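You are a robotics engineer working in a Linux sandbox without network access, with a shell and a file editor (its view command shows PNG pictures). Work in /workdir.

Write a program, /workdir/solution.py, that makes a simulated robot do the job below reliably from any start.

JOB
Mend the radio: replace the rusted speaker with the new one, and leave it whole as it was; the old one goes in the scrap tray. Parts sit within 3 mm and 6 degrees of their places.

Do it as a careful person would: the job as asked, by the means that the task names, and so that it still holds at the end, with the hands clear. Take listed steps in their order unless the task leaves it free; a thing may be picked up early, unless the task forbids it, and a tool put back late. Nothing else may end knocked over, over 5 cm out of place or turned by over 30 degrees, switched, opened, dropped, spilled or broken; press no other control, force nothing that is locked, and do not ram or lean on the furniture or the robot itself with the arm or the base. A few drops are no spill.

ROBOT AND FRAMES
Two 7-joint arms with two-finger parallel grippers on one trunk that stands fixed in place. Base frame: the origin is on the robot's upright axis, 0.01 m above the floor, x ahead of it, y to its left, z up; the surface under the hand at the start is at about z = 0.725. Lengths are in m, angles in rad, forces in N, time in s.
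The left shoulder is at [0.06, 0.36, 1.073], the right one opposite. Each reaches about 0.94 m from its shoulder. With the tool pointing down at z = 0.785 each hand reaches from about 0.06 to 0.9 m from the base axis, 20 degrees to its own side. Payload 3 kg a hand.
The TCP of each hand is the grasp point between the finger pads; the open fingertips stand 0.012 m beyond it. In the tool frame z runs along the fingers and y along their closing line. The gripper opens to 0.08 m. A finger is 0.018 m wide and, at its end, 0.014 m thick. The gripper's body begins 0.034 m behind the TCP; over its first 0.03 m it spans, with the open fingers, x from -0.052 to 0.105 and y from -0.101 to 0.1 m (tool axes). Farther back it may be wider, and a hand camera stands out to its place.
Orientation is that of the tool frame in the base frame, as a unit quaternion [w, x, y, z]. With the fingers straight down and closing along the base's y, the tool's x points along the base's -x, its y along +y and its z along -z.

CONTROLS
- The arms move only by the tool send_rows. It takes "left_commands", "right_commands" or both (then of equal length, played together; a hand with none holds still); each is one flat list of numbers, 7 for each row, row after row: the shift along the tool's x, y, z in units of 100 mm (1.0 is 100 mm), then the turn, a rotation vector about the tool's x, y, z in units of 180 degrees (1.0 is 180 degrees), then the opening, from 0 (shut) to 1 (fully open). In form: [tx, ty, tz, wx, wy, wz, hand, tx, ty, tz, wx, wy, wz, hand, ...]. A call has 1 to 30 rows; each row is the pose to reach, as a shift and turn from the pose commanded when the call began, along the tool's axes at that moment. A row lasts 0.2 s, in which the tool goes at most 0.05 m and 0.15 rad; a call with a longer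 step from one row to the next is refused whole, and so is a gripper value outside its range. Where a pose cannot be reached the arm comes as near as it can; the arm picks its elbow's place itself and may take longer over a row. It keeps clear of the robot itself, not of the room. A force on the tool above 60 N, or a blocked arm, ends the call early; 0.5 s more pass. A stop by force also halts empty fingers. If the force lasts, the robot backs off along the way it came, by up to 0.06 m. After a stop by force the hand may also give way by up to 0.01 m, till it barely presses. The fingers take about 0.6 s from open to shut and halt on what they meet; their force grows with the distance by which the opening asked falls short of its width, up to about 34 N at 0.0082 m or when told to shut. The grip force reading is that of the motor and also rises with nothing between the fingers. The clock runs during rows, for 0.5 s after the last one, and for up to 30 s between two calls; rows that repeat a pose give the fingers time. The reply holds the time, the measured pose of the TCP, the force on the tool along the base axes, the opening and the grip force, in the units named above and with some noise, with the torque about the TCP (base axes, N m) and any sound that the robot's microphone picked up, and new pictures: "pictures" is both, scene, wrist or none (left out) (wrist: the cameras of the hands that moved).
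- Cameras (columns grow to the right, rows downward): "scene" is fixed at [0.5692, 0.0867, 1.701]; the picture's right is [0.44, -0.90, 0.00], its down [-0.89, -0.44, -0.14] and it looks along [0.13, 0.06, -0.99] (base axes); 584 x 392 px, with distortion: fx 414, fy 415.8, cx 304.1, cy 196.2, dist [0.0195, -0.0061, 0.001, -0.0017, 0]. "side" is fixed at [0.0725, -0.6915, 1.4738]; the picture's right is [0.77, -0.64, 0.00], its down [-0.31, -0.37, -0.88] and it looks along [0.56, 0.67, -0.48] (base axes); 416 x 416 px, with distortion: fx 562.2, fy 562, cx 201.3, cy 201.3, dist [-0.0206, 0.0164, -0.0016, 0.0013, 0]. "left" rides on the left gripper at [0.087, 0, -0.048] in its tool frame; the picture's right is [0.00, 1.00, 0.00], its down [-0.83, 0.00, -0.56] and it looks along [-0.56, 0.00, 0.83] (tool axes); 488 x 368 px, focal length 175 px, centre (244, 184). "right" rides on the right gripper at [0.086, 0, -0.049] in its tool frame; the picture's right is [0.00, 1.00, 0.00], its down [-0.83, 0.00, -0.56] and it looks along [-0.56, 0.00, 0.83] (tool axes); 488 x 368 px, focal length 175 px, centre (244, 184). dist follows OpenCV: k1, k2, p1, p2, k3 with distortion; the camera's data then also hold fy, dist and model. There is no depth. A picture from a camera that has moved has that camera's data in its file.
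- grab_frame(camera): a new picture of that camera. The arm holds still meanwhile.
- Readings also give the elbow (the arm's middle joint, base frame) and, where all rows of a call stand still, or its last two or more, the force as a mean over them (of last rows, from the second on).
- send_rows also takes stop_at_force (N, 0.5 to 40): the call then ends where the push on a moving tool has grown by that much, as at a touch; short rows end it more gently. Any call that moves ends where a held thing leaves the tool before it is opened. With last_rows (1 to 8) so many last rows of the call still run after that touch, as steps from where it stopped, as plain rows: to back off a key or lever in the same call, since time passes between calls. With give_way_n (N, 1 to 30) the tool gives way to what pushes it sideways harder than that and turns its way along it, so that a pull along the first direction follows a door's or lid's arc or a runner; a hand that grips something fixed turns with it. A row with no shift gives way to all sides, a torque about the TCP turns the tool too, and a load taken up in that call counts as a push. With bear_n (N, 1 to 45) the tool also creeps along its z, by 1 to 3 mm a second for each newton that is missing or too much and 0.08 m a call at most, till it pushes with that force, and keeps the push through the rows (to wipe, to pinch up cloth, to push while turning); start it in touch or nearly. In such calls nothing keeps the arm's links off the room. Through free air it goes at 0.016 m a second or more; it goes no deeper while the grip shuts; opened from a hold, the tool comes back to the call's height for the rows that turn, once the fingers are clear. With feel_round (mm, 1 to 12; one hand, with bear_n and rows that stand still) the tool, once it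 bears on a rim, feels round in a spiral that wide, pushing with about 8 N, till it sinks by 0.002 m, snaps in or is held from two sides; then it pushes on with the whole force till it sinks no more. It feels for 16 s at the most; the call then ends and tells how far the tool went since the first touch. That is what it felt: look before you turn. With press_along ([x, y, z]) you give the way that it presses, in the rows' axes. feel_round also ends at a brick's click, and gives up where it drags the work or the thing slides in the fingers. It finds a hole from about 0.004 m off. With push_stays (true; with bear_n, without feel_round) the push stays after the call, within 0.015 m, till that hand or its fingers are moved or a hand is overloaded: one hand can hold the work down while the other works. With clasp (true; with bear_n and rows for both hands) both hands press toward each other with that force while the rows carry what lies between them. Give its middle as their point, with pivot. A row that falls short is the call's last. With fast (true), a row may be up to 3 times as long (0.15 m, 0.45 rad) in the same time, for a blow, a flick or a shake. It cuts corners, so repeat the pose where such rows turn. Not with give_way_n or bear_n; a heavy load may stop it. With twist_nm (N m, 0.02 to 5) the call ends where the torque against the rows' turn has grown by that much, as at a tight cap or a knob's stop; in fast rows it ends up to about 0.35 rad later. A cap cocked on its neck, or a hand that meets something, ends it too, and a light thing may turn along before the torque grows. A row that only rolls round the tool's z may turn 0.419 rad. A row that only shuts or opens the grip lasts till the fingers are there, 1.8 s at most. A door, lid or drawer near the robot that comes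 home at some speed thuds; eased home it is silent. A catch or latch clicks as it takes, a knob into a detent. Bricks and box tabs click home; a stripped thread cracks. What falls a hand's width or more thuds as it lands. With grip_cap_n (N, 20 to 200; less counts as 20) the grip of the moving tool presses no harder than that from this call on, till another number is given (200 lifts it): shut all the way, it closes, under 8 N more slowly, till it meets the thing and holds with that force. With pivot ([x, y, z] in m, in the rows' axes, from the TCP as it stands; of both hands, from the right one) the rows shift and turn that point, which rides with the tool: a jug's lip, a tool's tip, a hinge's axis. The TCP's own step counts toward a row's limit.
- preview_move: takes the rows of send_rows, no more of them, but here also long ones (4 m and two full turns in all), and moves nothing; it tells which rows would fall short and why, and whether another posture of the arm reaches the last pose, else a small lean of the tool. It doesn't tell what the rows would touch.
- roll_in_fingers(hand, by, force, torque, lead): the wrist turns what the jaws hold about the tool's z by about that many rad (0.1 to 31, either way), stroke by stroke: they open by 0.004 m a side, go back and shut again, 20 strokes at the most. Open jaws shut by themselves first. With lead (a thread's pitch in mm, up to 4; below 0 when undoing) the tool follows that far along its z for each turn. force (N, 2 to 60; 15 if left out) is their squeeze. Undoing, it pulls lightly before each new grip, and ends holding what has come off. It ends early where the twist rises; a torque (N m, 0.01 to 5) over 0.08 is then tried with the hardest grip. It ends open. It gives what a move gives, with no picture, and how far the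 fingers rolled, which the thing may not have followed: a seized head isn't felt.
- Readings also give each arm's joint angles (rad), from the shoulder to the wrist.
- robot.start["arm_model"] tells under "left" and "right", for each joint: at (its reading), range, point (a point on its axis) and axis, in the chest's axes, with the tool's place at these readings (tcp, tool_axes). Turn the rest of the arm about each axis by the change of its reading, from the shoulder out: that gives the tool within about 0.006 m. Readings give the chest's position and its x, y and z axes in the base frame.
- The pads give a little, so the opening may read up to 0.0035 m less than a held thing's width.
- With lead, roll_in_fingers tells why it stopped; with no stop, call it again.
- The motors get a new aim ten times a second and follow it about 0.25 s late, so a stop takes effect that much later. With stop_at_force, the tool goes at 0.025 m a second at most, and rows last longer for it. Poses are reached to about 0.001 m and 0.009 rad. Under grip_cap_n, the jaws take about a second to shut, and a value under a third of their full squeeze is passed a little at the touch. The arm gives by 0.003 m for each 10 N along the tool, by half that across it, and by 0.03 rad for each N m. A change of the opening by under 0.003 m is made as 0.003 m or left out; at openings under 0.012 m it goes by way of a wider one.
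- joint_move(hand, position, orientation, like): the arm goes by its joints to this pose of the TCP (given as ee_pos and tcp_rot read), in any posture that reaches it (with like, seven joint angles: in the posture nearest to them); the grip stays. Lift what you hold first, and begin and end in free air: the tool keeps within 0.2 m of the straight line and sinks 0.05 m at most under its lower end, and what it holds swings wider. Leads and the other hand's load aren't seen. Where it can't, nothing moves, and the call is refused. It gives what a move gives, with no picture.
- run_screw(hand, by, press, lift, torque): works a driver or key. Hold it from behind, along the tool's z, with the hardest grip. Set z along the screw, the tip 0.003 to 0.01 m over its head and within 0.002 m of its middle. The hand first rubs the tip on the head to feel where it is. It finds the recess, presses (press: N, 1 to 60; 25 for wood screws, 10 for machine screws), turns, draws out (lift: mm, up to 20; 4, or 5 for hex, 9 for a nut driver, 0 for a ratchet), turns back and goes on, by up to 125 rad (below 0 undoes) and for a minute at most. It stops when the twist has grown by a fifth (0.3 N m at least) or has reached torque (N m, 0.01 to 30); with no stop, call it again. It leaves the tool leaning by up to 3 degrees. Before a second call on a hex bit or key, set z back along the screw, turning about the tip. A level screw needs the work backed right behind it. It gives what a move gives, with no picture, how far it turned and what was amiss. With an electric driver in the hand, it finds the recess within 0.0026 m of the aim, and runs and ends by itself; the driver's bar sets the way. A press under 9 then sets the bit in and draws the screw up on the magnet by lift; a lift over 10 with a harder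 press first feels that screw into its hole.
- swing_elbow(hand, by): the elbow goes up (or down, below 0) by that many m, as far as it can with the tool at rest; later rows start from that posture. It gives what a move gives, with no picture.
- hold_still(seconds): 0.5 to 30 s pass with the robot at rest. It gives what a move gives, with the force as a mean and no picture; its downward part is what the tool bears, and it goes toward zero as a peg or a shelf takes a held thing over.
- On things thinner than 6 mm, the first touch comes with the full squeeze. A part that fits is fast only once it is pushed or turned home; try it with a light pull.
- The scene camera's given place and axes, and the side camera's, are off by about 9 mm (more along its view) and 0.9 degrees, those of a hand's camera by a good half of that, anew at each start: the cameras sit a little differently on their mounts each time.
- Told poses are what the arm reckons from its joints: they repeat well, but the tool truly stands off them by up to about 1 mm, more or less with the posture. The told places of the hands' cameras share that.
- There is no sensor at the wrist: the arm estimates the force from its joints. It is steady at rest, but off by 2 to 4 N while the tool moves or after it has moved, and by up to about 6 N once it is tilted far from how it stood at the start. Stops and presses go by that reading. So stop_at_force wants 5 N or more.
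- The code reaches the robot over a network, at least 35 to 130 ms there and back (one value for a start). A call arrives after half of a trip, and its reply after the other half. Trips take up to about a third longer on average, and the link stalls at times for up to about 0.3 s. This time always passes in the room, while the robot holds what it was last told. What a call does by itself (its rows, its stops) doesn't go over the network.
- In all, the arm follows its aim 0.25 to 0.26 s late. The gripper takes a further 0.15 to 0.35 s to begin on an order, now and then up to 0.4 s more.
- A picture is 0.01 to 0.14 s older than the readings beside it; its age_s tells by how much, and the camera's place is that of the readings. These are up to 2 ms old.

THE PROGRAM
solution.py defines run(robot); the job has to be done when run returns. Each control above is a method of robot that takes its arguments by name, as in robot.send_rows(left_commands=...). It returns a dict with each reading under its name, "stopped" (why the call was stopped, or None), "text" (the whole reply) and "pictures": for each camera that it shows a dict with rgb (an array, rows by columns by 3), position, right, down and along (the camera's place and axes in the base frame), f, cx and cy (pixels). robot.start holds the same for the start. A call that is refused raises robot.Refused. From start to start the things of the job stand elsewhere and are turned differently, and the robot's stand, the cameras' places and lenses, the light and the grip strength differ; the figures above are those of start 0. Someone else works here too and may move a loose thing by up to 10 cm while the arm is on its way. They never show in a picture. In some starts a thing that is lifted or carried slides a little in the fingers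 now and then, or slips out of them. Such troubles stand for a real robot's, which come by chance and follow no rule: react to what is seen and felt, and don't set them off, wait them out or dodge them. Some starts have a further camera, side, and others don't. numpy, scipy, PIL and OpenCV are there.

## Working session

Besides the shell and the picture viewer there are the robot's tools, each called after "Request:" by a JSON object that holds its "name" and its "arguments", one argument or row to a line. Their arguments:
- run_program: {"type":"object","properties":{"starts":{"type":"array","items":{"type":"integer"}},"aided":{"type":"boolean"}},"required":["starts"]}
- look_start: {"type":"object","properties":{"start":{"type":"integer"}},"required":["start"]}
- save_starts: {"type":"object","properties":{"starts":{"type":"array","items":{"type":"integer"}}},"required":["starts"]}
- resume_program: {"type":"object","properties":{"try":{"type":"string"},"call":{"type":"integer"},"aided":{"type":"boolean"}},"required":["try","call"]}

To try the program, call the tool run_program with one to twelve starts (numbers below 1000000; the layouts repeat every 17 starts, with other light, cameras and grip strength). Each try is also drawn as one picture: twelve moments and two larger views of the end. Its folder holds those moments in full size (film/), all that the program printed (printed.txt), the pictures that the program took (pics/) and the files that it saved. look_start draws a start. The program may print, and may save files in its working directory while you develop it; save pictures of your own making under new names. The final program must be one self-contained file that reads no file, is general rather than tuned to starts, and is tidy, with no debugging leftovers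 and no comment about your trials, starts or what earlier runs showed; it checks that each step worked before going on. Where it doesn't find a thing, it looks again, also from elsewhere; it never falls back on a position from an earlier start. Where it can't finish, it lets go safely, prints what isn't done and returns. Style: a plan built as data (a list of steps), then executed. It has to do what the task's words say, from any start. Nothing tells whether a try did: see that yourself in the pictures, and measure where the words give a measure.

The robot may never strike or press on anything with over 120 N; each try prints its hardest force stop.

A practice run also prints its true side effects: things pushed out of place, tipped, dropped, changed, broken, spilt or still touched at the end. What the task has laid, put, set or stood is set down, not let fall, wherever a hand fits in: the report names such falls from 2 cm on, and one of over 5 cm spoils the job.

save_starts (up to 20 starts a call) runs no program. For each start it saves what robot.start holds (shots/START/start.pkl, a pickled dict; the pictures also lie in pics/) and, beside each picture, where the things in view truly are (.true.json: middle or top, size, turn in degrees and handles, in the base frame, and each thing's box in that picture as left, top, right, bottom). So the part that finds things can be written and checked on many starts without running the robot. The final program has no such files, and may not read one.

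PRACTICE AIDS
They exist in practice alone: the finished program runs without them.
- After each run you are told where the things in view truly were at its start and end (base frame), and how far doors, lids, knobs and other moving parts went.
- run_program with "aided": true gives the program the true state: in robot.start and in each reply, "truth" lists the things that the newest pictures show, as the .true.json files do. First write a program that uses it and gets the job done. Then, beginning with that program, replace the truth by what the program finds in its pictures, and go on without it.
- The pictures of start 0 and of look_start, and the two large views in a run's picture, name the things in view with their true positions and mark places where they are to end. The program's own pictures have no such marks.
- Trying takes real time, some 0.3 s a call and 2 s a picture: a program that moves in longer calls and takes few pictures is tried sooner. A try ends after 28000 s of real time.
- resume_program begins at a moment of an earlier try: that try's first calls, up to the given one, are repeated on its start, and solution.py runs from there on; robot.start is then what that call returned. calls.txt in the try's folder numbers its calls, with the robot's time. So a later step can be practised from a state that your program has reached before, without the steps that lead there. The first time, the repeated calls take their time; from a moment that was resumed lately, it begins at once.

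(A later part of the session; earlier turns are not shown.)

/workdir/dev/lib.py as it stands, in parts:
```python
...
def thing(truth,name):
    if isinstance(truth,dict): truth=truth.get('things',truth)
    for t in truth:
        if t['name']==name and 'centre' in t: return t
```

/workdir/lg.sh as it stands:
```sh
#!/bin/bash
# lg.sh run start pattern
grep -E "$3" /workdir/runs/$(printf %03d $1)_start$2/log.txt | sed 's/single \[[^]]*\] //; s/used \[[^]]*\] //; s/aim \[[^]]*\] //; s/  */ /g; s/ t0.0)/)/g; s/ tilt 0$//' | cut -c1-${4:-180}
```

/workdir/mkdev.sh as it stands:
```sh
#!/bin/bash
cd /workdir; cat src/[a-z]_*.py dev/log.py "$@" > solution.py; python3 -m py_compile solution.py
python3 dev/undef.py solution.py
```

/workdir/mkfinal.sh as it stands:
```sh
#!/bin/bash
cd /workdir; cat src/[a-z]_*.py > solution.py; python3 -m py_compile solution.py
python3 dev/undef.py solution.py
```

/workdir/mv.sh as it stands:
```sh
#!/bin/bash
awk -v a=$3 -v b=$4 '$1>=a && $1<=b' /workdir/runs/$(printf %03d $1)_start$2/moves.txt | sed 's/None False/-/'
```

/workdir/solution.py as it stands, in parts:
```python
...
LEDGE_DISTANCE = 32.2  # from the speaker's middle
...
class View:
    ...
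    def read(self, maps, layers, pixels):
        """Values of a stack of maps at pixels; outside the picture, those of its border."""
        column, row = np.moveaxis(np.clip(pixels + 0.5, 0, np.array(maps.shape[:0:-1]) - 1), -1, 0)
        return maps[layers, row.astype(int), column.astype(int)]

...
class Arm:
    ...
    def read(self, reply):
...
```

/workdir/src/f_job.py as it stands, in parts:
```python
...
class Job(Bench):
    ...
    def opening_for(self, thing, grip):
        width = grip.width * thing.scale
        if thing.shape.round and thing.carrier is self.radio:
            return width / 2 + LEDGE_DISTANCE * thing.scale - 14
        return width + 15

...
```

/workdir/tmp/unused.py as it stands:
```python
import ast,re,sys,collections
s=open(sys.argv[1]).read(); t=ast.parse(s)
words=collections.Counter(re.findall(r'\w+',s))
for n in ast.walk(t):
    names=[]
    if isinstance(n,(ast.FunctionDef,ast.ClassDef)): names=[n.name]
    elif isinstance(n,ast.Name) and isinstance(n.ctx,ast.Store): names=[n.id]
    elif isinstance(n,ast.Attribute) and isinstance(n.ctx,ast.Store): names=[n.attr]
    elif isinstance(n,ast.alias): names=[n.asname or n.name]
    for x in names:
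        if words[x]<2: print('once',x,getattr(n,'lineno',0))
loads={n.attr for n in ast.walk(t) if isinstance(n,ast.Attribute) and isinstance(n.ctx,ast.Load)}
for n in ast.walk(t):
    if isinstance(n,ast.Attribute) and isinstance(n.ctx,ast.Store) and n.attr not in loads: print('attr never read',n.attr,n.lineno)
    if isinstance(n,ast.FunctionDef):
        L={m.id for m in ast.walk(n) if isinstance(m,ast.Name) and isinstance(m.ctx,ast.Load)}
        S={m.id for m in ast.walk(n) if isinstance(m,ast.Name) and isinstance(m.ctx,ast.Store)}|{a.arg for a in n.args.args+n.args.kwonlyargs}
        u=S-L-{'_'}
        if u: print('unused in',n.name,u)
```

```bash
cd /workdir; ./lg.sh 86 273 'track v[0-9]+ radio|STEP|!!' 150 | tail -14; ./mv.sh 86 273 104 134 | grep -E "right strain|rise" | sed -E 's/ j .*//' | cut -c1-170
```

```text
 31 == STEP choose places t=49 real 58 cpu 9 rss 285 285
 31 == STEP make handy new speaker t=49 real 59 cpu 10 rss 342 285
 46 == STEP radio to work place t=74 real 84 cpu 10 rss 342 285
 48 track v18 radio True (811.0 152.5 737.5 y-5.9) joint [0.31 0.04 0.02] e0.74 c0.68 e0.74 c0.70 
 61 track v20 radio True (693.4 87.0 729.5 y-6.0) joint [ 1.1 -0.54 -0.1 ] e0.67 c0.72 e0.68 c0.74 
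 61 == STEP measure again t=99 real 116 cpu 11 rss 342 322
 69 track v9 radio True (810.6 152.6 737.5 y-6.0) joint [-0.19 0.16 -0.11] e0.74 c0.79 e0.72 c0.80 
 69 track v10 radio True (810.5 152.4 737.5 y-6.0) joint [-0. -0.27 0.02] e0.76 c0.89 e0.76 c0.88 
 69 track v11 radio True (810.5 152.3 737.5 y-6.0) joint [-0.02 -0.07 0. ] e0.76 c0.88 e0.77 c0.88 
 69 == STEP take out clip t=110 real 128 cpu 13 rss 342 322
 71 track v25 radio True (692.9 87.0 729.5 y-5.9) joint [ 0.13 -0. 0.08] e0.71 c0.83 e0.71 c0.83 
 97 == STEP take out battery t=160 real 198 cpu 14 rss 342 322
 99 track v27 radio True (696.6 86.6 729.5 y-3.6) joint [ 3.73 -0.01 2.27] e0.41 c0.62 e0.67 c0.89 
 145 !! The radio is mended.
104 left rise 6 7 True aim (698.9 121.7 791.1 y-93.6 t40.0) pose (699.5 121.5 791.1 y-93.7 t40.2) F 0 1 1.1 w 0.0
109 right rise 5 7 False aim (697.2 95.3 781.6 y86.5 t41.0) pose (697.3 95.4 781.4 y86.6 t41.1) F -1 0 1.1 w 68.0
113 right strain 1 - aim (697.3 94.8 783.6 y86.3 t41.0) pose (697.1 94.9 781.6 y86.0 t41.0) F 3 2 -6.3 w 52.1 | (699.2 121.0 791.0 y-93.6 t40.1) F -4 0 17
116 right strain 1 - aim (697.7 94.1 786.3 y86.3 t41.0) pose (697.0 94.9 781.6 y86.0 t41.0) F 5 4 -12.0 w 52.1 | (699.0 121.1 790.9 y-93.7 t40.2) F -4 -1 26
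118 right strain 1 - aim (698.4 93.3 789.1 y86.3 t41.0) pose (696.9 94.9 781.6 y86.0 t41.0) F 4 5 -15.5 w 52.1 | (698.6 121.3 791.0 y-93.6 t40.3) F -5 -3 32
120 right strain 1 - aim (698.9 92.5 791.9 y86.3 t41.0) pose (696.5 94.4 781.7 y86.0 t41.0) F 5 7 -20.6 w 52.1 | (698.3 121.0 791.0 y-93.6 t40.3) F -5 -3 37
122 right strain 1 - aim (699.6 91.6 794.3 y86.3 t41.0) pose (696.3 93.9 781.7 y85.9 t41.0) F 7 10 -23.7 w 52.1 | (698.1 120.2 790.8 y-93.8 t40.4) F -7 -3 46
124 right strain 1 - aim (700.5 90.9 796.4 y86.3 t41.0) pose (696.2 93.7 781.7 y86.0 t41.1) F 5 9 -28.5 w 52.1 | (698.0 120.1 790.8 y-93.8 t40.5) F -5 -6 50
125 right strain 1 - aim (701.1 90.1 797.7 y86.3 t41.0) pose (696.3 93.7 781.7 y86.0 t41.1) F 6 11 -30.4 w 52.1 | (697.9 120.0 790.8 y-93.7 t40.5) F -5 -6 50
126 right strain 1 - aim (701.8 89.4 798.6 y86.3 t41.0) pose (696.0 93.2 781.8 y86.1 t40.9) F 6 12 -31.6 w 52.1 | (697.8 119.7 790.8 y-93.7 t40.5) F -5 -6 49
127 right strain 1 - aim (702.5 88.8 799.4 y86.3 t41.0) pose (696.2 93.0 781.8 y86.1 t41.0) F 4 13 -32.0 w 52.1 | (697.8 119.5 790.9 y-93.5 t40.6) F -5 -7 50
128 right strain 1 - aim (703.0 88.4 800.1 y86.3 t41.0) pose (696.2 92.8 781.9 y86.1 t40.8) F 4 13 -32.9 w 52.1 | (697.8 119.3 791.0 y-93.5 t40.6) F -5 -7 50
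129 right strain 1 - aim (703.4 87.9 800.8 y86.3 t41.0) pose (696.3 92.7 782.1 y86.2 t40.7) F 3 11 -34.4 w 52.1 | (697.9 119.2 791.1 y-93.3 t40.6) F -5 -7 50
130 right strain 1 - aim (703.7 87.1 801.5 y86.3 t41.0) pose (696.4 92.0 782.0 y86.2 t40.7) F 5 13 -34.6 w 52.1 | (697.9 118.6 791.2 y-93.5 t40.6) F -5 -8 51
131 right strain 1 - aim (704.3 86.6 802.2 y86.3 t41.0) pose (696.5 91.8 782.1 y86.3 t40.6) F 4 14 -35.8 w 52.1 | (697.9 118.4 791.3 y-93.5 t40.6) F -5 -9 51
132 right strain 1 - aim (704.5 85.7 803.0 y86.2 t41.0) pose (703.8 84.8 803.3 y86.2 t41.1) F -1 0 0.7 w 52.1 | (699.3 121.3 791.1 y-93.3 t40.4) F 0 -4 46
```

```bash
cd /workdir; for r in "73 300" "73 299" "72 289"; do echo "== $r"; ./lg.sh $r 'passed its limit' 130; done; k=$(./lg.sh 73 300 'text.*passed its limit' | head -1 | awk '{print $1}'); ./mv.sh 73 300 $((k-5)) $((k+8)) | sed -E 's/ j .*//' | cut -c1-170; ./lg.sh 73 300 '.' 170 | awk -v k=$k '$1>=k-8 && $1<=k+25'
```

```text
== 73 300
 299 text: ['stopped in row 2 (left hand): the force on the tool passed its limit at 60 N (the readings are from after the stop); 
 299 !! put in ring: stopped in row 2 (left hand): the force on the tool passed its limit at 60 N (the readings are from after the
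== 73 299
 283 text: ['stopped in row 1 (left hand): the force on the tool passed its limit at 60 N (the readings are from after the stop); 
 283 !! put in ring: stopped in row 1 (left hand): the force on the tool passed its limit at 60 N (the readings are from after the
== 72 289
 164 text: ['heard: pop', 'stopped in row 1 (right hand): the force on the tool passed its limit at 60 N (the readings are from af
294 left lower_into 1 - aim (654.6 103.4 782.6 y1.7 t0.2) pose (654.7 103.4 782.5 y1.6 t0.4) F 1 0 -1.1 w 29.2
295 left lower_into 2 7 False aim (654.5 103.4 774.6 y1.7 t0.2) pose (654.2 103.6 774.4 y1.6 t0.4) F 1 -1 -0.2 w 29.2
296 left settle 1 - aim (654.6 103.1 774.7 y1.7 t0.0) pose (654.6 102.7 774.8 y1.7 t0.1) F -1 -0 0.1 w 29.2
297 left settle 1 - aim (654.6 103.2 774.8 y1.7 t0.0) pose (654.7 102.9 774.9 y1.7 t0.1) F -1 -0 0.1 w 29.2
298 left lower_into 6 7 False aim (654.7 103.4 762.2 y1.7 t0.1) pose (655.0 103.5 763.1 y1.6 t0.1) F -0 -0 3.6 w 29.2
300 left rise 17 20 False aim (655.6 104.1 843.6 y1.6 t0.1) pose (655.1 103.6 844.0 y1.6 t0.2) F 1 -0 0.2 w 33.2
301 left open_to 2 - aim (655.4 103.9 843.7 y1.6 t0.1) pose (655.0 103.6 844.0 y1.6 t0.2) F 1 -0 0.3 w 0.0
302 left open_to 2 - aim (655.3 103.9 843.8 y1.6 t0.1) pose (655.0 103.7 844.0 y1.6 t0.2) F 1 -0 0.3 w 32.9
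303 right open_to 2 - aim (619.0 -480.4 961.1 y45.0 t0.1) pose (618.9 -480.4 961.2 y45.0 t0.1) F 0 0 -0.4 w 0.0
304 right open_to 2 - aim (619.0 -480.4 961.2 y45.0 t0.1) pose (618.9 -480.4 961.2 y45.0 t0.1) F 1 -0 -0.3 w 65.6
305 left travel 7 - aim (689.7 135.9 827.9 y1.7 t25.9) pose (689.6 135.3 828.1 y1.8 t25.8) F 1 -1 0.0 w 79.9
307 left travel 17 - aim (587.1 736.0 827.5 y1.7 t0.1) pose (587.3 736.0 829.0 y1.6 t0.4) F -0 0 1.0 w 42.9
 293 held v57 ring wide [-2.31 2.59 -7.29] e0.88 c0.86 e0.82 c0.90 TRUE d[-0.6 -0.1 0.9] yaw+0.0
 293 track v57 radio True (652.0 135.0 740.9 y1.7) joint [ 0.19 0.2 -0.08] e0.77 c0.82 e0.77 c0.81 TRUE d[ 0.1 -0.2 1.1] yaw-0.3
 297 settle left 2 [ 0.09 0.44 0.2 -0. -0.18 0.04] spare 152
 298 lower_into ring True touch at [ 0.39 0.18 0.32 0.11 0.06 -0.07]
 298 let_go ring (653.4 103.2 747.8 y1.7) held at [ 0.39 0.18 0.32 0.11 0.06 -0.07] push 3.6
 299 text: ['stopped in row 2 (left hand): the force on the tool passed its limit at 60 N (the readings are from after the stop); the commanded pose is now the measured o
 299 !! put in ring: stopped in row 2 (left hand): the force on the tool passed its limit at 60 N (the readings are from after the stop); the commanded pose is now the me
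 304 == STEP put in board t=526 real 560 cpu 30 rss 376 334
 306 track v58 radio True (652.0 132.5 740.9 y1.2) joint [-0.05 -2.5 -0.48] e0.86 c0.89 e0.87 c0.87 TRUE d[ 0.6 -0.7 1.1] yaw-0.8
 308 track v59 board True (586.9 735.8 740.9 y1.7) joint [-0.19 -0.22 -0.04] e0.91 c0.89 e0.93 c0.88 TRUE d[-0.1 -0.2 1.2] yaw-0.3
 310 settle left 0 [ 0.43 0.27 0.89 -0.11 -0.12 -0.09] spare 151
 311 still v60 board True e0.75 c0.88 TRUE d[-0.1 -0.2 1.2] yaw-0.3
 313 grasp board left (0, 3, 28.2, 0, 0) dw -0.7 off [-0.07 0.56 1.03]
 317 held v61 board wide [-0.99 0.66 0.22] e0.86 c0.85 e0.87 c0.84 TRUE d[ 0.3 -0.6 0.3] yaw+0.3
 317 track v61 radio True (652.5 132.8 740.9 y1.3) joint [0.43 0.26 0.15] e0.93 c0.80 e0.93 c0.81 TRUE d[ 0.9 -0.5 1.1] yaw-0.7
 319 settle left 0 [ 0.32 0.15 0.13 -0.07 -0.08 -0.09] spare 169
 320 lower_into board True touch at [ 0.11 0.53 0.03 -0.07 0.08 -0.09]
 320 let_go board (652.5 132.8 757.8 y1.3) held at [ 0.11 0.53 0.03 -0.07 0.08 -0.09] push 2.1
```

```bash
cd /workdir; grep -H "limit" runs/07[4-9]*/printed.txt | cut -c1-150; for v in 073_start300; do grep -n -A6 "def opening_for" runs/$v/solution.py; grep -n -A12 "def let_go(" runs/$v/solution.py;  grep -n "'ring': Part" runs/$v/solution.py; done; k=283; ./mv.sh 73 299 $((k-3)) $((k+2)) | sed -E 's/ j .*//' | cut -c1-170; ./lg.sh 73 299 '.' 170 | awk -v k=$k '$1>=k-6 && $1<=k+9'; grep -h -B1 -A1 "left open_to" runs/07[0-3]*/moves.txt | head -0; cat dev/log.py | sed -n 1,60p
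```

```text
runs/075_start1011/printed.txt:put in new speaker: stopped in row 2 (left hand): the force on the tool passed its limit at 60 N (the readings are from
runs/079_start2001/printed.txt:put in new speaker: stopped in row 2 (left hand): the force on the tool passed its limit at 60 N (the readings are from
runs/079_start2003/printed.txt:put in new speaker: stopped in row 2 (left hand): the force on the tool passed its limit at 60 N (the readings are from
1543:    def opening_for(self, thing, grip):
1544-        width = grip.width * thing.scale
1545-        if thing.shape.round and thing.carrier is self.radio:
1546-            return width / 2 + LEDGE_DISTANCE * thing.scale - 14
1547-        return width + 15
1548-
1549-    # -- handling
1629:    def let_go(self, arm, pose, carrier=None):
1630-        """Leaves a thing at a pose, backs off and feels that the fingers are empty."""
1631-        thing = self.held_by(arm)
1632-        offset = thing.offset
1633-        thing.put(pose, carrier)
1634-        thing.touch()
1635-        opening = self.opening_for(thing, self.grips_of(thing)[0]) if carrier else arm.width + 16
1636-        arm.open_to(opening)
1637-        arm.advance(-45, step=8)
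1638-        if not arm.feels_empty():
1639-            thing.carrier, thing.offset, thing.askew, arm.load = arm, offset, True, arm.width
1640-            raise Trouble(f'the {thing.name} clings to a finger')
1641-
330:    'ring': Part(RING, (-31.3, 7), 9, [Grip(0, 1.8, 30, 0)], base='new speaker', hugs=True),
280 left poise 12 9 False aim (660.5 703.7 750.8 y-1.9 t0.0) pose (660.3 703.5 750.3 y-1.8 t0.2) F -1 -2 1.1 w 42.9
282 left rise 4 7 False aim (660.5 703.8 740.2 y-1.9 t0.1) pose (660.4 704.1 739.8 y-1.9 t0.1) F 0 -1 1.3 w 42.9
284 left open_to 2 - aim (660.4 704.3 740.3 y-1.8 t0.2) pose (660.4 704.3 740.4 y-1.8 t0.2) F -1 -0 0.8 w 27.4
285 left rise 3 7 True aim (660.4 704.3 740.4 y-1.8 t0.2) pose (660.9 704.7 740.4 y-1.8 t0.1) F -1 -0 0.5 w 27.4
 278 track v49 ring True (660.5 703.8 725.9 y-1.9) joint [-0.26 -0.14 -0. ] e0.98 c0.38 e0.98 c0.97 TRUE d[-0.5 -0.2 0.4] yaw+0.0
 280 settle left 0 [-0.24 0.34 -0.69 -0.12 -0.11 0.05] spare 104
 281 still v50 ring True e0.96 c0.88 TRUE d[-0.5 -0.2 0.4] yaw+0.0
 283 text: ['stopped in row 1 (left hand): the force on the tool passed its limit at 60 N (the readings are from after the stop); the commanded pose is now the measured o
 283 !! put in ring: stopped in row 1 (left hand): the force on the tool passed its limit at 60 N (the readings are from after the stop); the commanded pose is now the me

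# ================= development instrumentation =================
import pickle as _pk, time as _tm, traceback as _tb, builtins as _bi, sys as _sys, resource as _rs
Arm.push=property(lambda a:a.force[2])
np.set_printoptions(precision=2,suppress=True,linewidth=200)
_S=dict(job=None,n=0,calls=0,truth={},t=0,depth=0,short=[])
_LOG=open('log.txt','w')
def _p(*a): _bi.print('%4d %s'%(_S['calls'],' '*_S['depth']),*a,file=_LOG,flush=True)
def print(*a): _p('!!',*a); isinstance(_sys.exc_info()[1],(ValueError,IndexError)) and _bi.print(_tb.format_exc()[-900:]); _bi.print('[%d]'%_S['calls'],*[str(x)[:150] for x in a])
def _f(p): s=steps_of(p); return '(%.1f %.1f %.1f y%.1f t%.1f)'%(*s[:3],yaw_of(p),min(tilt_of(p),180-tilt_of(p)))
_TN={'radio':'radio housing','clip':'belt clip','battery':'flat battery pack','chassis':'radio chassis','can':'shield can','board':'circuit board','ring':'retainer','old speaker':'d speaker','new speaker':'new speaker','tray':'scrap tray'}
def _true(thing,pose=None):
    t=[v for k,v in _S['truth'].items() if k.endswith(_TN.get(thing.name,'?'))]
    if not t: return ''
    t=t[0]; pose=thing.pose if pose is None else pose; sh=HOUSING if thing.name=='radio' else thing.shape
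    c=carry(pose,((sh.low+sh.high)/2*thing.scale)[None])[0]
    return 'TRUE d%s yaw%+.1f tilt %s'%((c-np.array(t['centre'])*1000).round(1),0 if sh.round else wrap(yaw_of(pose)-t.get('yaw',0)-90,180),t.get('tilt'))
class _Robot:
    def __init__(s,r): s.r=r; s.start=r.start; s.Refused=r.Refused
    def __getattr__(s,k):
        def f(**kw):
            rep=getattr(s.r,k)(**kw); _S['calls']+=1
            if k=='grab_frame':
                _S['pic']=rep['pictures'][kw['camera']]; tr=rep.get('truth') or []
                _S['truth']={t['name']:t for t in (tr.get('things') if isinstance(tr,dict) else tr) if 'centre' in t}
            else:
                _S['t']=rep.get('time',_S['t'])
                ex=[l for l in rep['text'].split('\n') if not l.startswith(('time','left_','right_','chest','left joints','right joints','stops so far')) and 'as much as was asked;' not in l]
                if ex: _p('   text:',ex)
            return rep
        return f
def _wrap(cls,name,after=None,before=None):
    f=getattr(cls,name)
    def g(self,*a,**k):
        ctx=before(self,*a,**k) if before else None
        _S['depth']+=1
        try: r=f(self,*a,**k)
        finally: _S['depth']-=1
        if after: after(self,r,ctx,*a,**k)
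        return r
    g.__name__=name; setattr(cls,name,g)
def _state(job):
    key=lambda c:None if c is None else getattr(c,'side',None) or c.name
    return dict(table=job.table,bare=np.packbits(job.bare),snapped=list(job.snapped),places=dict(job.places),
      things={n:dict(solids=[tuple(s) for s in t.shape.solids],offset=t.offset,pose=t.pose,scale=t.scale,carrier=key(t.carrier),lost=t.lost,extra=dict(askew=t.askew,fallen=t.fallen)) for n,t in job.things.items()},
      arms={a.side:dict(pose=a.pose,aim=a.aim,width=a.width,opening=a.opening,load=a.load,lens=a.lens and dict(vars(a.lens))) for a in (job.left,job.right)})
def _look(job,view,ctx,arm):
    _S['n']+=1; view.n=_S['n']; pic={k:v for k,v in _S['pic'].items()}
    pic['rgb']=cv2.imencode('.png',pic['rgb'])[1]
    _pk.dump(dict(pic=pic,side=arm.side,truth=_S['truth'],state=_state(job),call=_S['calls']),open('v%03d.pkl'%view.n,'wb'))
_wrap(Bench,'look',_look)
_refine=refine
def refine(*a,**k):
    r=_refine(*a,**k); _S.setdefault('m',[]).append(r); return r
def _q(): m=_S.pop('m',[]); return ' '.join('e%.2f c%.2f'%(r.edges,r.colours) for r in m[-2:])
def _b(job,thing,*a,**k): _S['m']=[]; return thing.pose
def _single(p0):
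    m=_S.get('m'); return steps_of(inv(p0)@m[0].pose)[[0,1,2,5]] if m else ''
_wrap(Bench,'track',lambda job,r,p0,thing,view,*a,**k:_p('track v%d'%view.n,thing.name,r,_f(thing.pose),'single',_single(p0),'joint',steps_of(inv(p0)@thing.pose)[[0,1,5]],_q(),_true(thing)),_b)
def _bh(job,arm,view): _S['m']=[]; _S['v']=view.n; return job.held_by(arm).offset
```

```bash
cd /workdir; python3 - <<'EOF'
p='src/f_job.py'; s=open(p).read()
old="            return width / 2 + LEDGE_DISTANCE * thing.scale - 14\n"
new="            return min(width / 2 + LEDGE_DISTANCE * thing.scale - 14, width + 5)\n"
assert old in s
s=s.replace(old,new)
old="""    def opening_for(self, thing, grip):
        width"""
new="""    def opening_for(self, thing, grip):
        \"\"\"Deep in the housing, its end wall leaves the fingers little room beside a round part.\"\"\"
        width"""
assert old in s
s=s.replace(old,new)
open(p,'w').write(s)
EOF
./mkfinal.sh; awk 'length>110' solution.py; python3 tmp/unused.py solution.py; wc -l solution.py; grep -n -i -E "open\(|pickle|debug|trial|start [0-9]|truth" solution.py; cp solution.py bak/final_c.py
```

```text
once run 2184
unused in read {'self'}
unused in assembly {'self'}
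unused in lose {'self'}
unused in measure_lens {'self'}
unused in touch_down {'self'}
unused in close_on {'self'}
2191 solution.py
1039:        trials = [Thing(radio.shape, radio.pose, radio.scale * k) for k in (0.94, 0.97, 1, 1.03, 1.06)]
1040:        merit = [sum(scores(view, trial, view.hands, poses) for view in views) for trial in trials]
1042:        radio.scale = trials[size].scale
1100:            trials = [Thing(self.assembly(self.snapped), np.eye(4), size, 'radio')
1102:            found = [(one, trial) for trial in trials for one in [self.spot(trial, view, poses)] if one]
1104:                one, trial = max(found, key=lambda pair: quality(pair[0]))
1105:                return trial.moved_to(level(one.pose, self.table + HOLDER_FLOOR))
1330:            trial, pivot = self.thing.moved_to(middle @ inv(self.thing.middle)), at(*middle[:3, 3])
1331:            sightings = [(view, outline(trial, view.eye, self.others + view.hands)) for view in self.views]
1334:                frame = pivot @ motion(steps) @ inv(pivot) @ trial.frame
1339:        lengths = [edges.weights @ view.inside(view.project(carry(trial.frame, edges.points)))
1341:        credit = np.mean(np.subtract(shares, 0.65) * lengths) / (2 * trial.radius)
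1343:        pose = middle @ inv(trial.middle)
1346:        odds -= np.clip(distance / 600 - 0.1, 0, 0.2) + angle / 6000 * (not trial.shape.symmetric)
```

Request:
{"name": "run_program", "arguments": {
  "starts": [1011,2001,2003,3001,3002,3003,3004,3005]
}}

```text
start 1011: the simulator could not run this start; take another

start 2001: the simulator could not run this start; take another

start 2003: the simulator could not run this start; take another

start 3001: the simulator could not run this start; take another

start 3002: the simulator could not run this start; take another

start 3003: the simulator could not run this start; take another

start 3004: the simulator could not run this start; take another

start 3005: the simulator could not run this start; take another
```

```bash
cd /workdir; df -h /workdir /tmp | cat; free -g | head -2; du -sh runs; ls -d runs/08[6-9]* ; ls runs/087* 2>/dev/null | head
```

```text
Filesystem      Size  Used Avail Use% Mounted on
/dev/vda        252G   12G   70G  14% /
/dev/vda        252G   12G   70G  14% /
               total        used        free      shared  buff/cache   available
Mem:               3           0           3           0           0           3
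9.6G	runs
runs/086_start2001
runs/086_start215
runs/086_start230
runs/086_start273
runs/086_start287
runs/086_start908431
runs/087_start1011
runs/087_start2001
runs/087_start2003
runs/087_start3001
runs/087_start3002
runs/087_start3003
runs/087_start3004
runs/087_start3005
runs/087_start1011:
pics
printed.txt
solution.py

runs/087_start2001:
pics
printed.txt
solution.py
```

Request:
{"name": "run_program", "arguments": {
  "starts": [3006]
}}

```text
start 3006: the program ran to its end; ended at 752 s after 457 calls; force stops 0; side effects: none; picture: runs/088_start3006/film.png
truly, at the start (base frame, m): new speaker middle [0.641, 0.07, 0.75], turned -82.0 degrees; radio chassis middle [0.786, 0.219, 0.795], turned -92.0 degrees; flat battery pack middle [0.785, 0.193, 0.797], turned -92.0 degrees; belt clip middle [0.788, 0.256, 0.813], turned -92.0 degrees; scrap tray top [0.695, 0.443, 0.747], turned -92.0 degrees; log book middle [0.593, -0.264, 0.752], turned -88.0 degrees; scrap tray middle [0.695, 0.443, 0.755], turned -92.0 degrees; yellow t-shirt middle [0.777, -0.4, 0.748], its own corners (two of the hem, then the upper outer ends) [[0.999, -0.13, 0.745], [0.979, -0.627, 0.745], [0.639, -0.762, 0.746], [0.936, -0.109, 0.746]], the middle of its top edge [0.907, -0.493, 0.749], 61% lying open; radio housing middle [0.787, 0.275, 0.783], turned -92.0 degrees
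truly, at the end (base frame, m): new speaker middle [0.786, 0.188, 0.762], turned -77.0 degrees; radio chassis middle [0.787, 0.22, 0.795], turned -92.0 degrees; flat battery pack middle [0.786, 0.194, 0.797], turned -92.0 degrees; belt clip middle [0.788, 0.257, 0.813], turned -92.0 degrees; rusted speaker middle [0.696, 0.439, 0.754], turned -89.0 degrees; scrap tray top [0.695, 0.442, 0.747], turned -92.0 degrees; scrap tray middle [0.695, 0.442, 0.755], turned -92.0 degrees; yellow t-shirt middle [0.777, -0.4, 0.748], its own corners (two of the hem, then the upper outer ends) [[0.999, -0.13, 0.745], [0.979, -0.627, 0.745], [0.639, -0.762, 0.746], [0.936, -0.109, 0.746]], the middle of its top edge [0.907, -0.493, 0.749], 61% lying open; log book middle [0.593, -0.264, 0.752], turned -88.0 degrees; radio housing middle [0.788, 0.276, 0.783], turned -92.0 degrees; torch middle [0.779, -0.752, 0.786], turned -92.0 degrees; earpiece case middle [0.859, -0.745, 0.755], turned -92.0 degrees
make handy new speaker: the load slipped in the left hand
make handy new speaker: the load slipped in the left hand
The radio is mended.
```

```bash
cd /workdir; wc -c runs/087*/printed.txt; for d in runs/087*; do ls $d/pics | wc -l; done | xargs
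```

```text
0 runs/087_start1011/printed.txt
0 runs/087_start2001/printed.txt
0 runs/087_start2003/printed.txt
0 runs/087_start3001/printed.txt
0 runs/087_start3002/printed.txt
0 runs/087_start3003/printed.txt
0 runs/087_start3004/printed.txt
0 runs/087_start3005/printed.txt
0 total
60 66 66 66 66 62 66 66
```

Request:
{"name": "run_program", "arguments": {
  "starts": [1011,2001,2003,3001,3002,3003]
}}

```text
start 1011: the program ran to its end; ended at 689 s after 435 calls; force stops 0; side effects: none; picture: runs/089_start1011/film.png
truly, at the start (base frame, m): new speaker middle [0.626, -0.054, 0.75], turned -77.0 degrees; radio chassis middle [0.793, 0.159, 0.793], turned -97.0 degrees; flat battery pack middle [0.79, 0.135, 0.794], turned -97.0 degrees; belt clip middle [0.797, 0.195, 0.809], turned -97.0 degrees; scrap tray top [0.719, 0.39, 0.747], turned -97.0 degrees; log book middle [0.562, -0.307, 0.752], turned -93.0 degrees; scrap tray middle [0.719, 0.39, 0.754], turned -97.0 degrees
truly, at the end (base frame, m): new speaker middle [0.789, 0.129, 0.761], turned -77.0 degrees; radio chassis middle [0.793, 0.159, 0.793], turned -96.0 degrees; flat battery pack middle [0.79, 0.135, 0.794], turned -96.0 degrees; belt clip middle [0.797, 0.195, 0.809], turned -96.0 degrees; rusted speaker middle [0.718, 0.389, 0.754], turned -90.0 degrees; scrap tray top [0.719, 0.39, 0.747], turned -97.0 degrees; yellow t-shirt middle [0.736, -0.457, 0.748], its own corners (two of the hem, then the upper outer ends) [[0.977, -0.205, 0.745], [0.92, -0.699, 0.745], [0.57, -0.807, 0.746], [0.916, -0.179, 0.746]], the middle of its top edge [0.858, -0.559, 0.749], 61% lying open; scrap tray middle [0.719, 0.39, 0.754], turned -97.0 degrees; log book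 middle [0.562, -0.307, 0.752], turned -93.0 degrees; radio housing middle [0.797, 0.212, 0.781], turned -96.0 degrees
The radio is mended.

start 2001: the program ran to its end; ended at 808 s after 480 calls; force stops 0; side effects: none; picture: runs/089_start2001/film.png
truly, at the start (base frame, m): new speaker middle [0.651, 0.037, 0.742], turned -125.0 degrees; radio chassis middle [0.79, 0.207, 0.787], turned -92.0 degrees; flat battery pack middle [0.789, 0.181, 0.789], turned -92.0 degrees; belt clip middle [0.791, 0.245, 0.805], turned -92.0 degrees; scrap tray top [0.698, 0.431, 0.739], turned -92.0 degrees; log book middle [0.599, -0.277, 0.744], turned -88.0 degrees; scrap tray middle [0.698, 0.431, 0.746], turned -92.0 degrees
truly, at the end (base frame, m): new speaker middle [0.79, 0.176, 0.754], turned -131.0 degrees; radio chassis middle [0.79, 0.208, 0.787], turned -92.0 degrees; flat battery pack middle [0.79, 0.182, 0.789], turned -92.0 degrees; belt clip middle [0.792, 0.245, 0.805], turned -92.0 degrees; rusted speaker middle [0.695, 0.43, 0.746], turned -89.0 degrees; scrap tray top [0.699, 0.431, 0.739], turned -92.0 degrees; scrap tray middle [0.699, 0.431, 0.746], turned -92.0 degrees; yellow t-shirt middle [0.784, -0.412, 0.74], its own corners (two of the hem, then the upper outer ends) [[1.004, -0.14, 0.737], [0.988, -0.638, 0.737], [0.648, -0.775, 0.738], [0.941, -0.12, 0.738]], the middle of its top edge [0.915, -0.504, 0.741], 61% lying open; log book middle [0.599, -0.277, 0.744], turned -88.0 degrees; radio housing middle [0.791, 0.264, 0.775], turned -92.0 degrees; torch middle [0.788, -0.763, 0.784], turned -92.0 degrees; earpiece case middle [0.868, -0.756, 0.747], turned -92.0 degrees
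put in battery: the load slipped in the left hand
The radio is mended.

start 2003: the program ran to its end; ended at 920 s after 532 calls; force stops 1, the hardest at 79 N; side effects: none; picture: runs/089_start2003/film.png
truly, at the start (base frame, m): new speaker middle [0.641, 0.07, 0.75], turned -82.0 degrees; radio chassis middle [0.786, 0.219, 0.795], turned -92.0 degrees; flat battery pack middle [0.785, 0.193, 0.797], turned -92.0 degrees; belt clip middle [0.788, 0.256, 0.813], turned -92.0 degrees; scrap tray top [0.695, 0.443, 0.747], turned -92.0 degrees; scrap tray middle [0.695, 0.443, 0.755], turned -92.0 degrees
truly, at the end (base frame, m): new speaker middle [0.785, 0.187, 0.762], turned -77.0 degrees; radio chassis middle [0.786, 0.219, 0.795], turned -92.0 degrees; flat battery pack middle [0.785, 0.193, 0.797], turned -92.0 degrees; belt clip middle [0.787, 0.256, 0.813], turned -92.0 degrees; rusted speaker middle [0.695, 0.44, 0.754], turned -90.0 degrees; scrap tray top [0.695, 0.443, 0.747], turned -92.0 degrees; scrap tray middle [0.695, 0.443, 0.755], turned -92.0 degrees; yellow t-shirt middle [0.777, -0.4, 0.748], its own corners (two of the hem, then the upper outer ends) [[0.999, -0.13, 0.745], [0.979, -0.627, 0.745], [0.639, -0.762, 0.746], [0.936, -0.109, 0.746]], the middle of its top edge [0.907, -0.493, 0.749], 61% lying open; log book middle [0.593, -0.264, 0.752], turned -88.0 degrees; radio housing middle [0.787, 0.275, 0.783], turned -92.0 degrees; torch middle [0.779, -0.752, 0.786], turned -92.0 degrees; earpiece case middle [0.859, -0.745, 0.755], turned -92.0 degrees
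make handy new speaker: the load slipped in the left hand
make handy new speaker: the load slipped in the left hand
take out clip: stopped in row 12 (left hand): the force on the tool passed its limit at 79 N (the readings are from after the stop); the commanded pose is now the measured one
take out clip: the clip is not to be seen
The radio is mended.

start 3001: the program ran to its end; ended at 835 s after 533 calls; force stops 0; side effects: none; picture: runs/089_start3001/film.png
truly, at the start (base frame, m): new speaker middle [0.715, -0.094, 0.747], turned -84.0 degrees; radio chassis middle [0.816, 0.146, 0.79], turned -98.0 degrees; flat battery pack middle [0.813, 0.122, 0.791], turned -98.0 degrees; belt clip middle [0.821, 0.18, 0.806], turned -98.0 degrees; scrap tray top [0.746, 0.377, 0.745], turned -98.0 degrees; scrap tray middle [0.746, 0.377, 0.753], turned -98.0 degrees; log book middle [0.578, -0.317, 0.75], turned -94.0 degrees
truly, at the end (base frame, m): new speaker middle [0.812, 0.116, 0.758], turned -85.0 degrees; radio chassis middle [0.816, 0.145, 0.789], turned -97.0 degrees; flat battery pack middle [0.813, 0.121, 0.791], turned -97.0 degrees; belt clip middle [0.821, 0.18, 0.806], turned -97.0 degrees; rusted speaker middle [0.746, 0.373, 0.752], turned -90.0 degrees; scrap tray top [0.746, 0.377, 0.745], turned -98.0 degrees; yellow t-shirt middle [0.749, -0.47, 0.746], its own corners (two of the hem, then the upper outer ends) [[0.995, -0.221, 0.743], [0.929, -0.715, 0.743], [0.577, -0.817, 0.744], [0.934, -0.194, 0.744]], the middle of its top edge [0.87, -0.574, 0.747], 61% lying open; scrap tray middle [0.746, 0.377, 0.753], turned -98.0 degrees; log book middle [0.578, -0.317, 0.75], turned -94.0 degrees; radio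 housing middle [0.822, 0.197, 0.778], turned -97.0 degrees
scrap old speaker: the old speaker is not in its seat
The radio is mended.

start 3002: the program ran to its end; ended at 674 s after 417 calls; force stops 0; side effects: none; picture: runs/089_start3002/film.png
truly, at the start (base frame, m): new speaker middle [0.637, 0.04, 0.731], turned -89.0 degrees; radio chassis middle [0.79, 0.221, 0.772], turned -93.0 degrees; flat battery pack middle [0.789, 0.198, 0.774], turned -93.0 degrees; belt clip middle [0.792, 0.254, 0.788], turned -93.0 degrees; scrap tray top [0.701, 0.446, 0.729], turned -93.0 degrees; log book middle [0.592, -0.26, 0.735], turned -89.0 degrees; scrap tray middle [0.701, 0.446, 0.737], turned -93.0 degrees; radio housing middle [0.791, 0.271, 0.761], turned -93.0 degrees
truly, at the end (base frame, m): new speaker middle [0.79, 0.192, 0.742], turned -94.0 degrees; radio chassis middle [0.791, 0.221, 0.772], turned -93.0 degrees; flat battery pack middle [0.79, 0.197, 0.774], turned -93.0 degrees; belt clip middle [0.792, 0.254, 0.788], turned -93.0 degrees; rusted speaker middle [0.701, 0.443, 0.736], turned -78.0 degrees; scrap tray top [0.701, 0.446, 0.729], turned -93.0 degrees; scrap tray middle [0.701, 0.446, 0.737], turned -93.0 degrees; yellow t-shirt middle [0.775, -0.398, 0.73], its own corners (two of the hem, then the upper outer ends) [[0.999, -0.13, 0.727], [0.975, -0.627, 0.727], [0.633, -0.759, 0.728], [0.936, -0.108, 0.728]], the middle of its top edge [0.904, -0.492, 0.731], 61% lying open; log book middle [0.592, -0.26, 0.735], turned -89.0 degrees; radio housing middle [0.792, 0.271, 0.761], turned -93.0 degrees; torch middle [0.773, -0.749, 0.774], turned -93.0 degrees; earpiece case middle [0.854, -0.743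, 0.737], turned -93.0 degrees
The radio is mended.

start 3003: the program ran to its end; ended at 845 s after 492 calls; force stops 0; side effects: none; picture: runs/089_start3003/film.png
truly, at the start (base frame, m): new speaker middle [0.766, 0.021, 0.747], turned -94.0 degrees; radio chassis middle [0.788, 0.271, 0.789], turned -88.0 degrees; flat battery pack middle [0.789, 0.247, 0.791], turned -88.0 degrees; belt clip middle [0.787, 0.306, 0.806], turned -88.0 degrees; scrap tray top [0.681, 0.488, 0.744], turned -88.0 degrees; log book middle [0.629, -0.224, 0.75], turned -84.0 degrees; scrap tray middle [0.681, 0.488, 0.751], turned -88.0 degrees
truly, at the end (base frame, m): new speaker middle [0.79, 0.241, 0.758], turned -95.0 degrees; radio chassis middle [0.788, 0.272, 0.789], turned -88.0 degrees; flat battery pack middle [0.789, 0.247, 0.791], turned -88.0 degrees; belt clip middle [0.787, 0.307, 0.806], turned -88.0 degrees; rusted speaker middle [0.682, 0.488, 0.751], turned -90.0 degrees; scrap tray top [0.681, 0.488, 0.744], turned -88.0 degrees; scrap tray middle [0.681, 0.488, 0.751], turned -88.0 degrees; radio housing middle [0.785, 0.325, 0.777], turned -88.0 degrees; log book middle [0.629, -0.224, 0.75], turned -84.0 degrees; yellow t-shirt middle [0.823, -0.347, 0.745], its own corners (two of the hem, then the upper outer ends) [[1.025, -0.061, 0.742], [1.041, -0.559, 0.742], [0.711, -0.718, 0.743], [0.961, -0.045, 0.743]], the middle of its top edge [0.96, -0.43, 0.746], 61% lying open; torch middle [0.85, -0.697, 0.79], turned -88.0 degrees; earpiece case middle [0.93, -0.685, 0.751], turned -88.0 degrees
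take out battery: the load slipped in the right hand
The radio is mended.
```

```bash
cd /workdir; grep -v "send_rows$" runs/089_start2003/calls.txt | sed -n 1,75p | cut -c1-140 | awk '{printf "%s; ", $0} END {print ""}'; ls runs/089_start2003 runs/089_start2003/film; grep -v -E "(send_rows|grab_frame)$" runs/089_start3003/calls.txt | cut -c1-140 | head -20
```

```text
2 4.2 s grab_frame; 3 4.7 s grab_frame; 5 8.3 s grab_frame; 7 10.7 s grab_frame; 9 12.9 s grab_frame; 11 15.2 s grab_frame; 13 17.6 s grab_frame; 19 30.0 s grab_frame; 21 35.0 s grab_frame; 23 38.2 s grab_frame; 25 39.9 s grab_frame; 27 44.9 s grab_frame; 29 47.8 s grab_frame; 31 50.8 s grab_frame; 33 57.2 s grab_frame; 35 59.2 s grab_frame; 38 63.2 s grab_frame; 49 83.7 s grab_frame; 51 86.7 s grab_frame; 53 89.6 s grab_frame; 55 96.0 s grab_frame; 58 100.1 s grab_frame; 69 117.7 s grab_frame; 71 120.7 s grab_frame; 73 123.7 s grab_frame; 75 129.8 s grab_frame; 78 133.9 s grab_frame; 88 150.1 s grab_frame; 90 153.9 s grab_frame; 93 156.8 s grab_frame; 103 176.6 s grab_frame; 105 178.7 s grab_frame; 107 182.5 s grab_frame; 109 184.8 s grab_frame; 111 188.0 s grab_frame; 113 193.2 s grab_frame; 139 245.5 s grab_frame; 141 248.6 s grab_frame; 143 251.5 s grab_frame; 145 262.4 s grab_frame; 147 264.7 s grab_frame; 149 266.9 s grab_frame; 151 269.3 s grab_frame; 153 271.7 s grab_frame; 155 276.4 s grab_frame; 157 279.4 s grab_frame; 159 282.4 s grab_frame; 161 294.3 s grab_frame; 163 297.2 s grab_frame; 165 300.2 s grab_frame; 167 305.1 s grab_frame; 169 308.0 s grab_frame; 171 311.0 s grab_frame; 177 320.8 s grab_frame; 179 325.1 s grab_frame; 182 328.0 s grab_frame; 192 347.6 s grab_frame; 218 394.1 s grab_frame; 220 398.7 s grab_frame; 247 446.3 s grab_frame; 250 454.2 s grab_frame; 282 512.1 s grab_frame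; 284 516.2 s grab_frame; 287 520.8 s grab_frame; 297 537.8 s grab_frame; 299 540.2 s grab_frame; 302 544.8 s grab_frame; 313 566.7 s grab_frame; 315 570.5 s grab_frame; 318 574.8 s grab_frame; 328 592.7 s grab_frame; 330 595.0 s grab_frame; 341 605.8 s grab_frame; 346 616.8 s grab_frame; 353 626.4 s grab_frame; 
runs/089_start2003:
calls.txt
film
film.png
pics
printed.txt
solution.py

runs/089_start2003/film:
00_0s.png
01_45s.png
02_70s.png
03_109s.png
04_163s.png
05_228s.png
06_294s.png
07_406s.png
08_558s.png
09_727s.png
10_815s.png
11_920s.png
```

```bash
cd /workdir; sed -n 111,141p runs/089_start2003/calls.txt | xargs; ls runs/089_start2003/pics | grep png | xargs | cut -c1-1200; sed -n 1,400p src/e_bench.py | grep -n "def " 
```

```text
111 188.0 s grab_frame 112 193.1 s send_rows 113 193.2 s grab_frame 114 197.8 s send_rows 115 202.4 s send_rows 116 204.2 s send_rows 117 206.2 s send_rows 118 208.0 s send_rows 119 208.8 s send_rows 120 210.7 s send_rows 121 212.3 s send_rows 122 213.7 s send_rows 123 214.5 s send_rows 124 215.3 s send_rows 125 216.8 s send_rows 126 218.6 s send_rows 127 223.4 s send_rows 128 225.2 s send_rows 129 228.2 s send_rows 130 229.2 s send_rows 131 230.3 s send_rows 132 231.8 s send_rows 133 234.6 s send_rows 134 236.2 s send_rows 135 237.8 s send_rows 136 240.2 s send_rows 137 241.8 s send_rows 138 245.4 s send_rows 139 245.5 s grab_frame 140 248.4 s send_rows 141 248.6 s grab_frame
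000_left.png 000_right.png 000_scene.png 000_side.png 002_left.png 003_right.png 006_left.png 008_left.png 010_left.png 013_left.png 015_left.png 023_left.png 026_left.png 028_left.png 030_left.png 033_left.png 035_left.png 038_left.png 041_left.png 043_left.png 047_left.png 061_left.png 063_left.png 066_left.png 069_left.png 072_left.png 086_left.png 088_left.png 090_left.png 093_left.png 096_left.png 108_left.png 111_left.png 114_left.png 126_left.png 128_left.png 131_left.png 133_left.png 135_left.png 138_left.png 168_left.png 170_left.png 172_left.png 175_left.png 177_left.png 179_left.png 181_left.png 183_left.png 186_left.png 188_left.png 190_left.png 193_left.png 195_left.png 197_left.png 199_left.png 201_left.png 204_left.png 210_left.png 212_left.png 216_left.png 227_left.png 255_left.png 257_left.png 286_right.png 290_left.png 324_left.png 326_left.png 329_left.png 340_left.png 342_left.png 345_left.png 357_left.png 359_left.png 362_left.png 373_left.png 375_left.png 386_left.png 391_left.png 399_left.png 401_left.png 403_left.png 406_left.png 411_left.png 421_left.png 423_left.png 426_left.png 431_left.png 440_left.png 443_left.png 446_left.png 452_left.png 464_left.png 
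6:def widen(heights, cells):
17:    def __init__(self, robot):
31:    def home(self, name):
35:    def seat(self, name):
44:    def assembly(self, names):
53:    def count_snaps(self, change):
57:    def note(self, reply):
64:    def whole(self, thing):
71:    def others(self, *left_out):
75:    def standing(self, *left_out):
80:    def other(self, arm):
83:    def held_by(self, arm):
86:    def lose(self, thing, why):
91:    def cells(self, points):
95:    def plane(self, height=0):
98:    def relief(self, things):
108:    def blobs(self, mask, smallest):
114:    def table_top(self):
118:    def room(self, free):
122:    def obstacles(self, *left_out):
133:    def clearing(self, tools, points, heights):
139:    def low_way(self, arm, straight):
155:    def travel(self, arm, goal, opening=None):
175:    def stand_by(self, arm):
182:    def look(self, arm):
193:    def look_at(self, arm, target, distance, yaw=0, elevation=88):
210:    def measure_lens(self, arm, picture):
226:    def measure_table(self):
239:    def measure_radio(self, directions):
253:        def to_cameras(steps):
274:    def spot(self, thing, view, poses):
290:    def likely_poses(self, view, colour, height, yaws, floor=0):
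298:    def find_radio(self, views):
318:    def find_tray(self, views):
330:    def lookouts(self, near=None):
336:    def check_tray(self, view):
343:    def search_places(self, thing, overviews):
349:    def find(self, thing, overviews=()):
369:    def track(self, thing, view, leeway=12):
395:    def track_held(self, arm, view):
```

View /workdir/runs/089_start2003/film/05_228s.png

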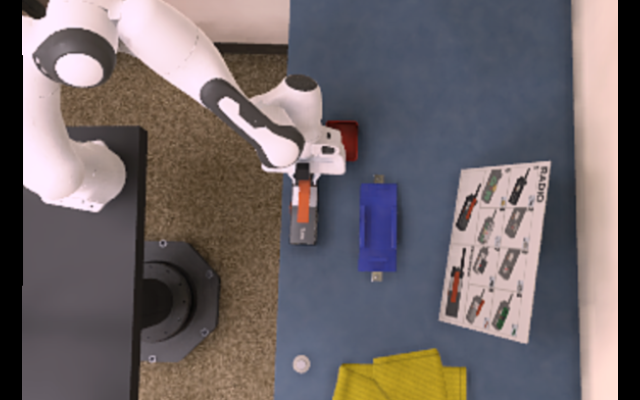

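```bash
cd /workdir; sed -n 86,182p src/e_bench.py; echo "PLAN = PLAN[:[describe(s) for s in PLAN].index('take out chassis')]" > tmp/short.py; ./mkdev.sh tmp/short.py
```

```text
    def lose(self, thing, why):
        """Gives up on where a loose thing was thought to be."""
        thing.lost = True
        raise Trouble(why)

    def cells(self, points):
        index = np.round((points[..., :2] - self.AREA[0, 0]) / self.CELL).astype(int)
        return tuple(np.moveaxis(np.clip(index, 0, np.array(self.bare.shape) - 1), -1, 0))

    def plane(self, height=0):
        return np.dstack([self.AREA, np.full(self.bare.shape, self.table + height)])

    def relief(self, things):
        """A map of how high these things stand above the table."""
        heights = np.zeros(self.bare.shape, np.float32)
        blocks = [carry(thing.frame, corners_of(solid)) for thing in things
                  for solid in thing.shape.solids]
        for corners in sorted(blocks, key=lambda corners: corners[:, 2].max()):
            hull = cv2.convexHull(np.int32(np.transpose(self.cells(corners)[::-1])))
            cv2.fillConvexPoly(heights, hull, corners[:, 2].max() - self.table)
        return heights

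    def blobs(self, mask, smallest):
        """The connected areas of a map that cover so many square millimetres, largest first."""
        _, labels, stats, _ = cv2.connectedComponentsWithStats(np.uint8(mask))
        areas = stats[:, cv2.CC_STAT_AREA] * self.CELL ** 2
        return [self.AREA[labels == k] for k in np.argsort(-areas) if k and areas[k] >= smallest]

    def table_top(self):
        hull = cv2.convexHull(np.int32(np.transpose(self.cells(self.blobs(self.bare, 0)[0])[::-1])))
        return cv2.fillConvexPoly(np.zeros(self.bare.shape, np.uint8), hull, 1)

    def room(self, free):
        """A map of how far it is to the nearest place that isn't free."""
        return self.CELL * cv2.distanceTransform(np.uint8(free), cv2.DIST_L2, 5)

    def obstacles(self, *left_out):
        """A map of heights that also counts the places kept free, and takes unknown things as steep."""
        kept = [self.things[name].moved_to(pose) for name, pose in self.places.items()
                if self.things[name] not in left_out]
        known = widen(self.relief(self.standing()), 3) > 0
        unknown = ~self.bare & ~known & (self.table_top().cumsum(0) > 2)
        guess = 1.5 * self.room(unknown) + 10 * unknown
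        return np.maximum(self.relief(self.standing(*left_out) + kept), np.float32(guess))

    # -- getting about

    def clearing(self, tools, points, heights):
        """For each tool pose: the height at which these points on the tool pass over a map of heights."""
        swept = carry(tools, points)
        lack = widen(heights, 4)[self.cells(swept)] + self.table + HEADROOM - swept[..., 2]
        return tools[..., 2, 3] + lack.max(-1)

    def low_way(self, arm, straight):
        """The way for a load: bent round high things and the table's edge, and close over the rest."""
        held = self.held_by(arm)
        load = carry(inv(arm.pose), held.points)
        bulges = lattice((150, 30), (150, 30), None, None, None, None)[:, None] - np.eye(4)
        ways = straight + np.sin(np.linspace(0, np.pi, len(straight)))[:, None, None] * bulges
        points, obstacles = np.concatenate([hand_points(arm.width), load]), self.obstacles(held)
        least = np.array([self.clearing(way, points, obstacles) for way in ways])
        least[:, [0, -1]] = np.maximum(least[:, [0, -1]], straight[[0, -1], 2, 3])
        strides = norm(np.gradient(ways[..., :2, 3], axis=1), axis=2)
        gone = strides.cumsum(1)
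        ways[..., 2, 3] = (least[:, None] - np.abs(gone[:, None] - gone[..., None])).max(2)
        brink = np.clip(50 - self.room(self.table_top()), 0, 40)[self.cells(carry(ways, load))].max(2)
        risk = ways[..., 2, 3] - self.table - 15 + 3 * brink + 50 * np.maximum(10 - arm.spare_reach(ways), 0)
        return ways[(strides * risk).sum(1).argmin()]

    def travel(self, arm, goal, opening=None):
        """Takes a hand to a pose, over whatever stands between."""
        if abs(arm.joints[0]) > 1.9 or arm.joints[1] > 1.55:
            self.stand_by(arm)
        if abs(yaw_of(goal) - yaw_of(arm.aim)) > 170:
            self.travel(arm, arm.within_reach(at(*arm.aim[:2, 3], self.table + 110) @ pointing_down()))
        distance, angle = apart(arm.aim, goal)
        shares = np.linspace(0, 1, int(max(distance / 18, angle / 7)) + 2)
        straight = np.array([between(arm.aim, goal, share) for share in shares])
        if self.held_by(arm):
            arm.move(*self.low_way(arm, straight), goal, step=30, rest=1)
        else:
            points = hand_points(max(arm.width, opening or 0))
            cruise = self.clearing(straight, points, self.relief(self.standing())).max() + 10
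            up, over = (raised(pose, max(cruise - pose[2, 3], 0)) for pose in (arm.aim, goal))
            arm.move(up, over, goal, opening=opening, rest=1)
        if apart(arm.pose, goal)[0] > 4:
            arm.aim = arm.pose
            arm.move(goal, rest=1)

    def stand_by(self, arm):
        goal = at(620, 480 * arm.sign, self.table + 220) @ pointing_down(-45 * arm.sign)
        if apart(arm.aim, goal)[0] > 20:
            arm.move(raised(arm.aim, max(0, self.table + 140 - arm.aim[2, 3])), goal)
            with suppress(self.robot.Refused):
                arm.unwind()

    def look(self, arm):
```

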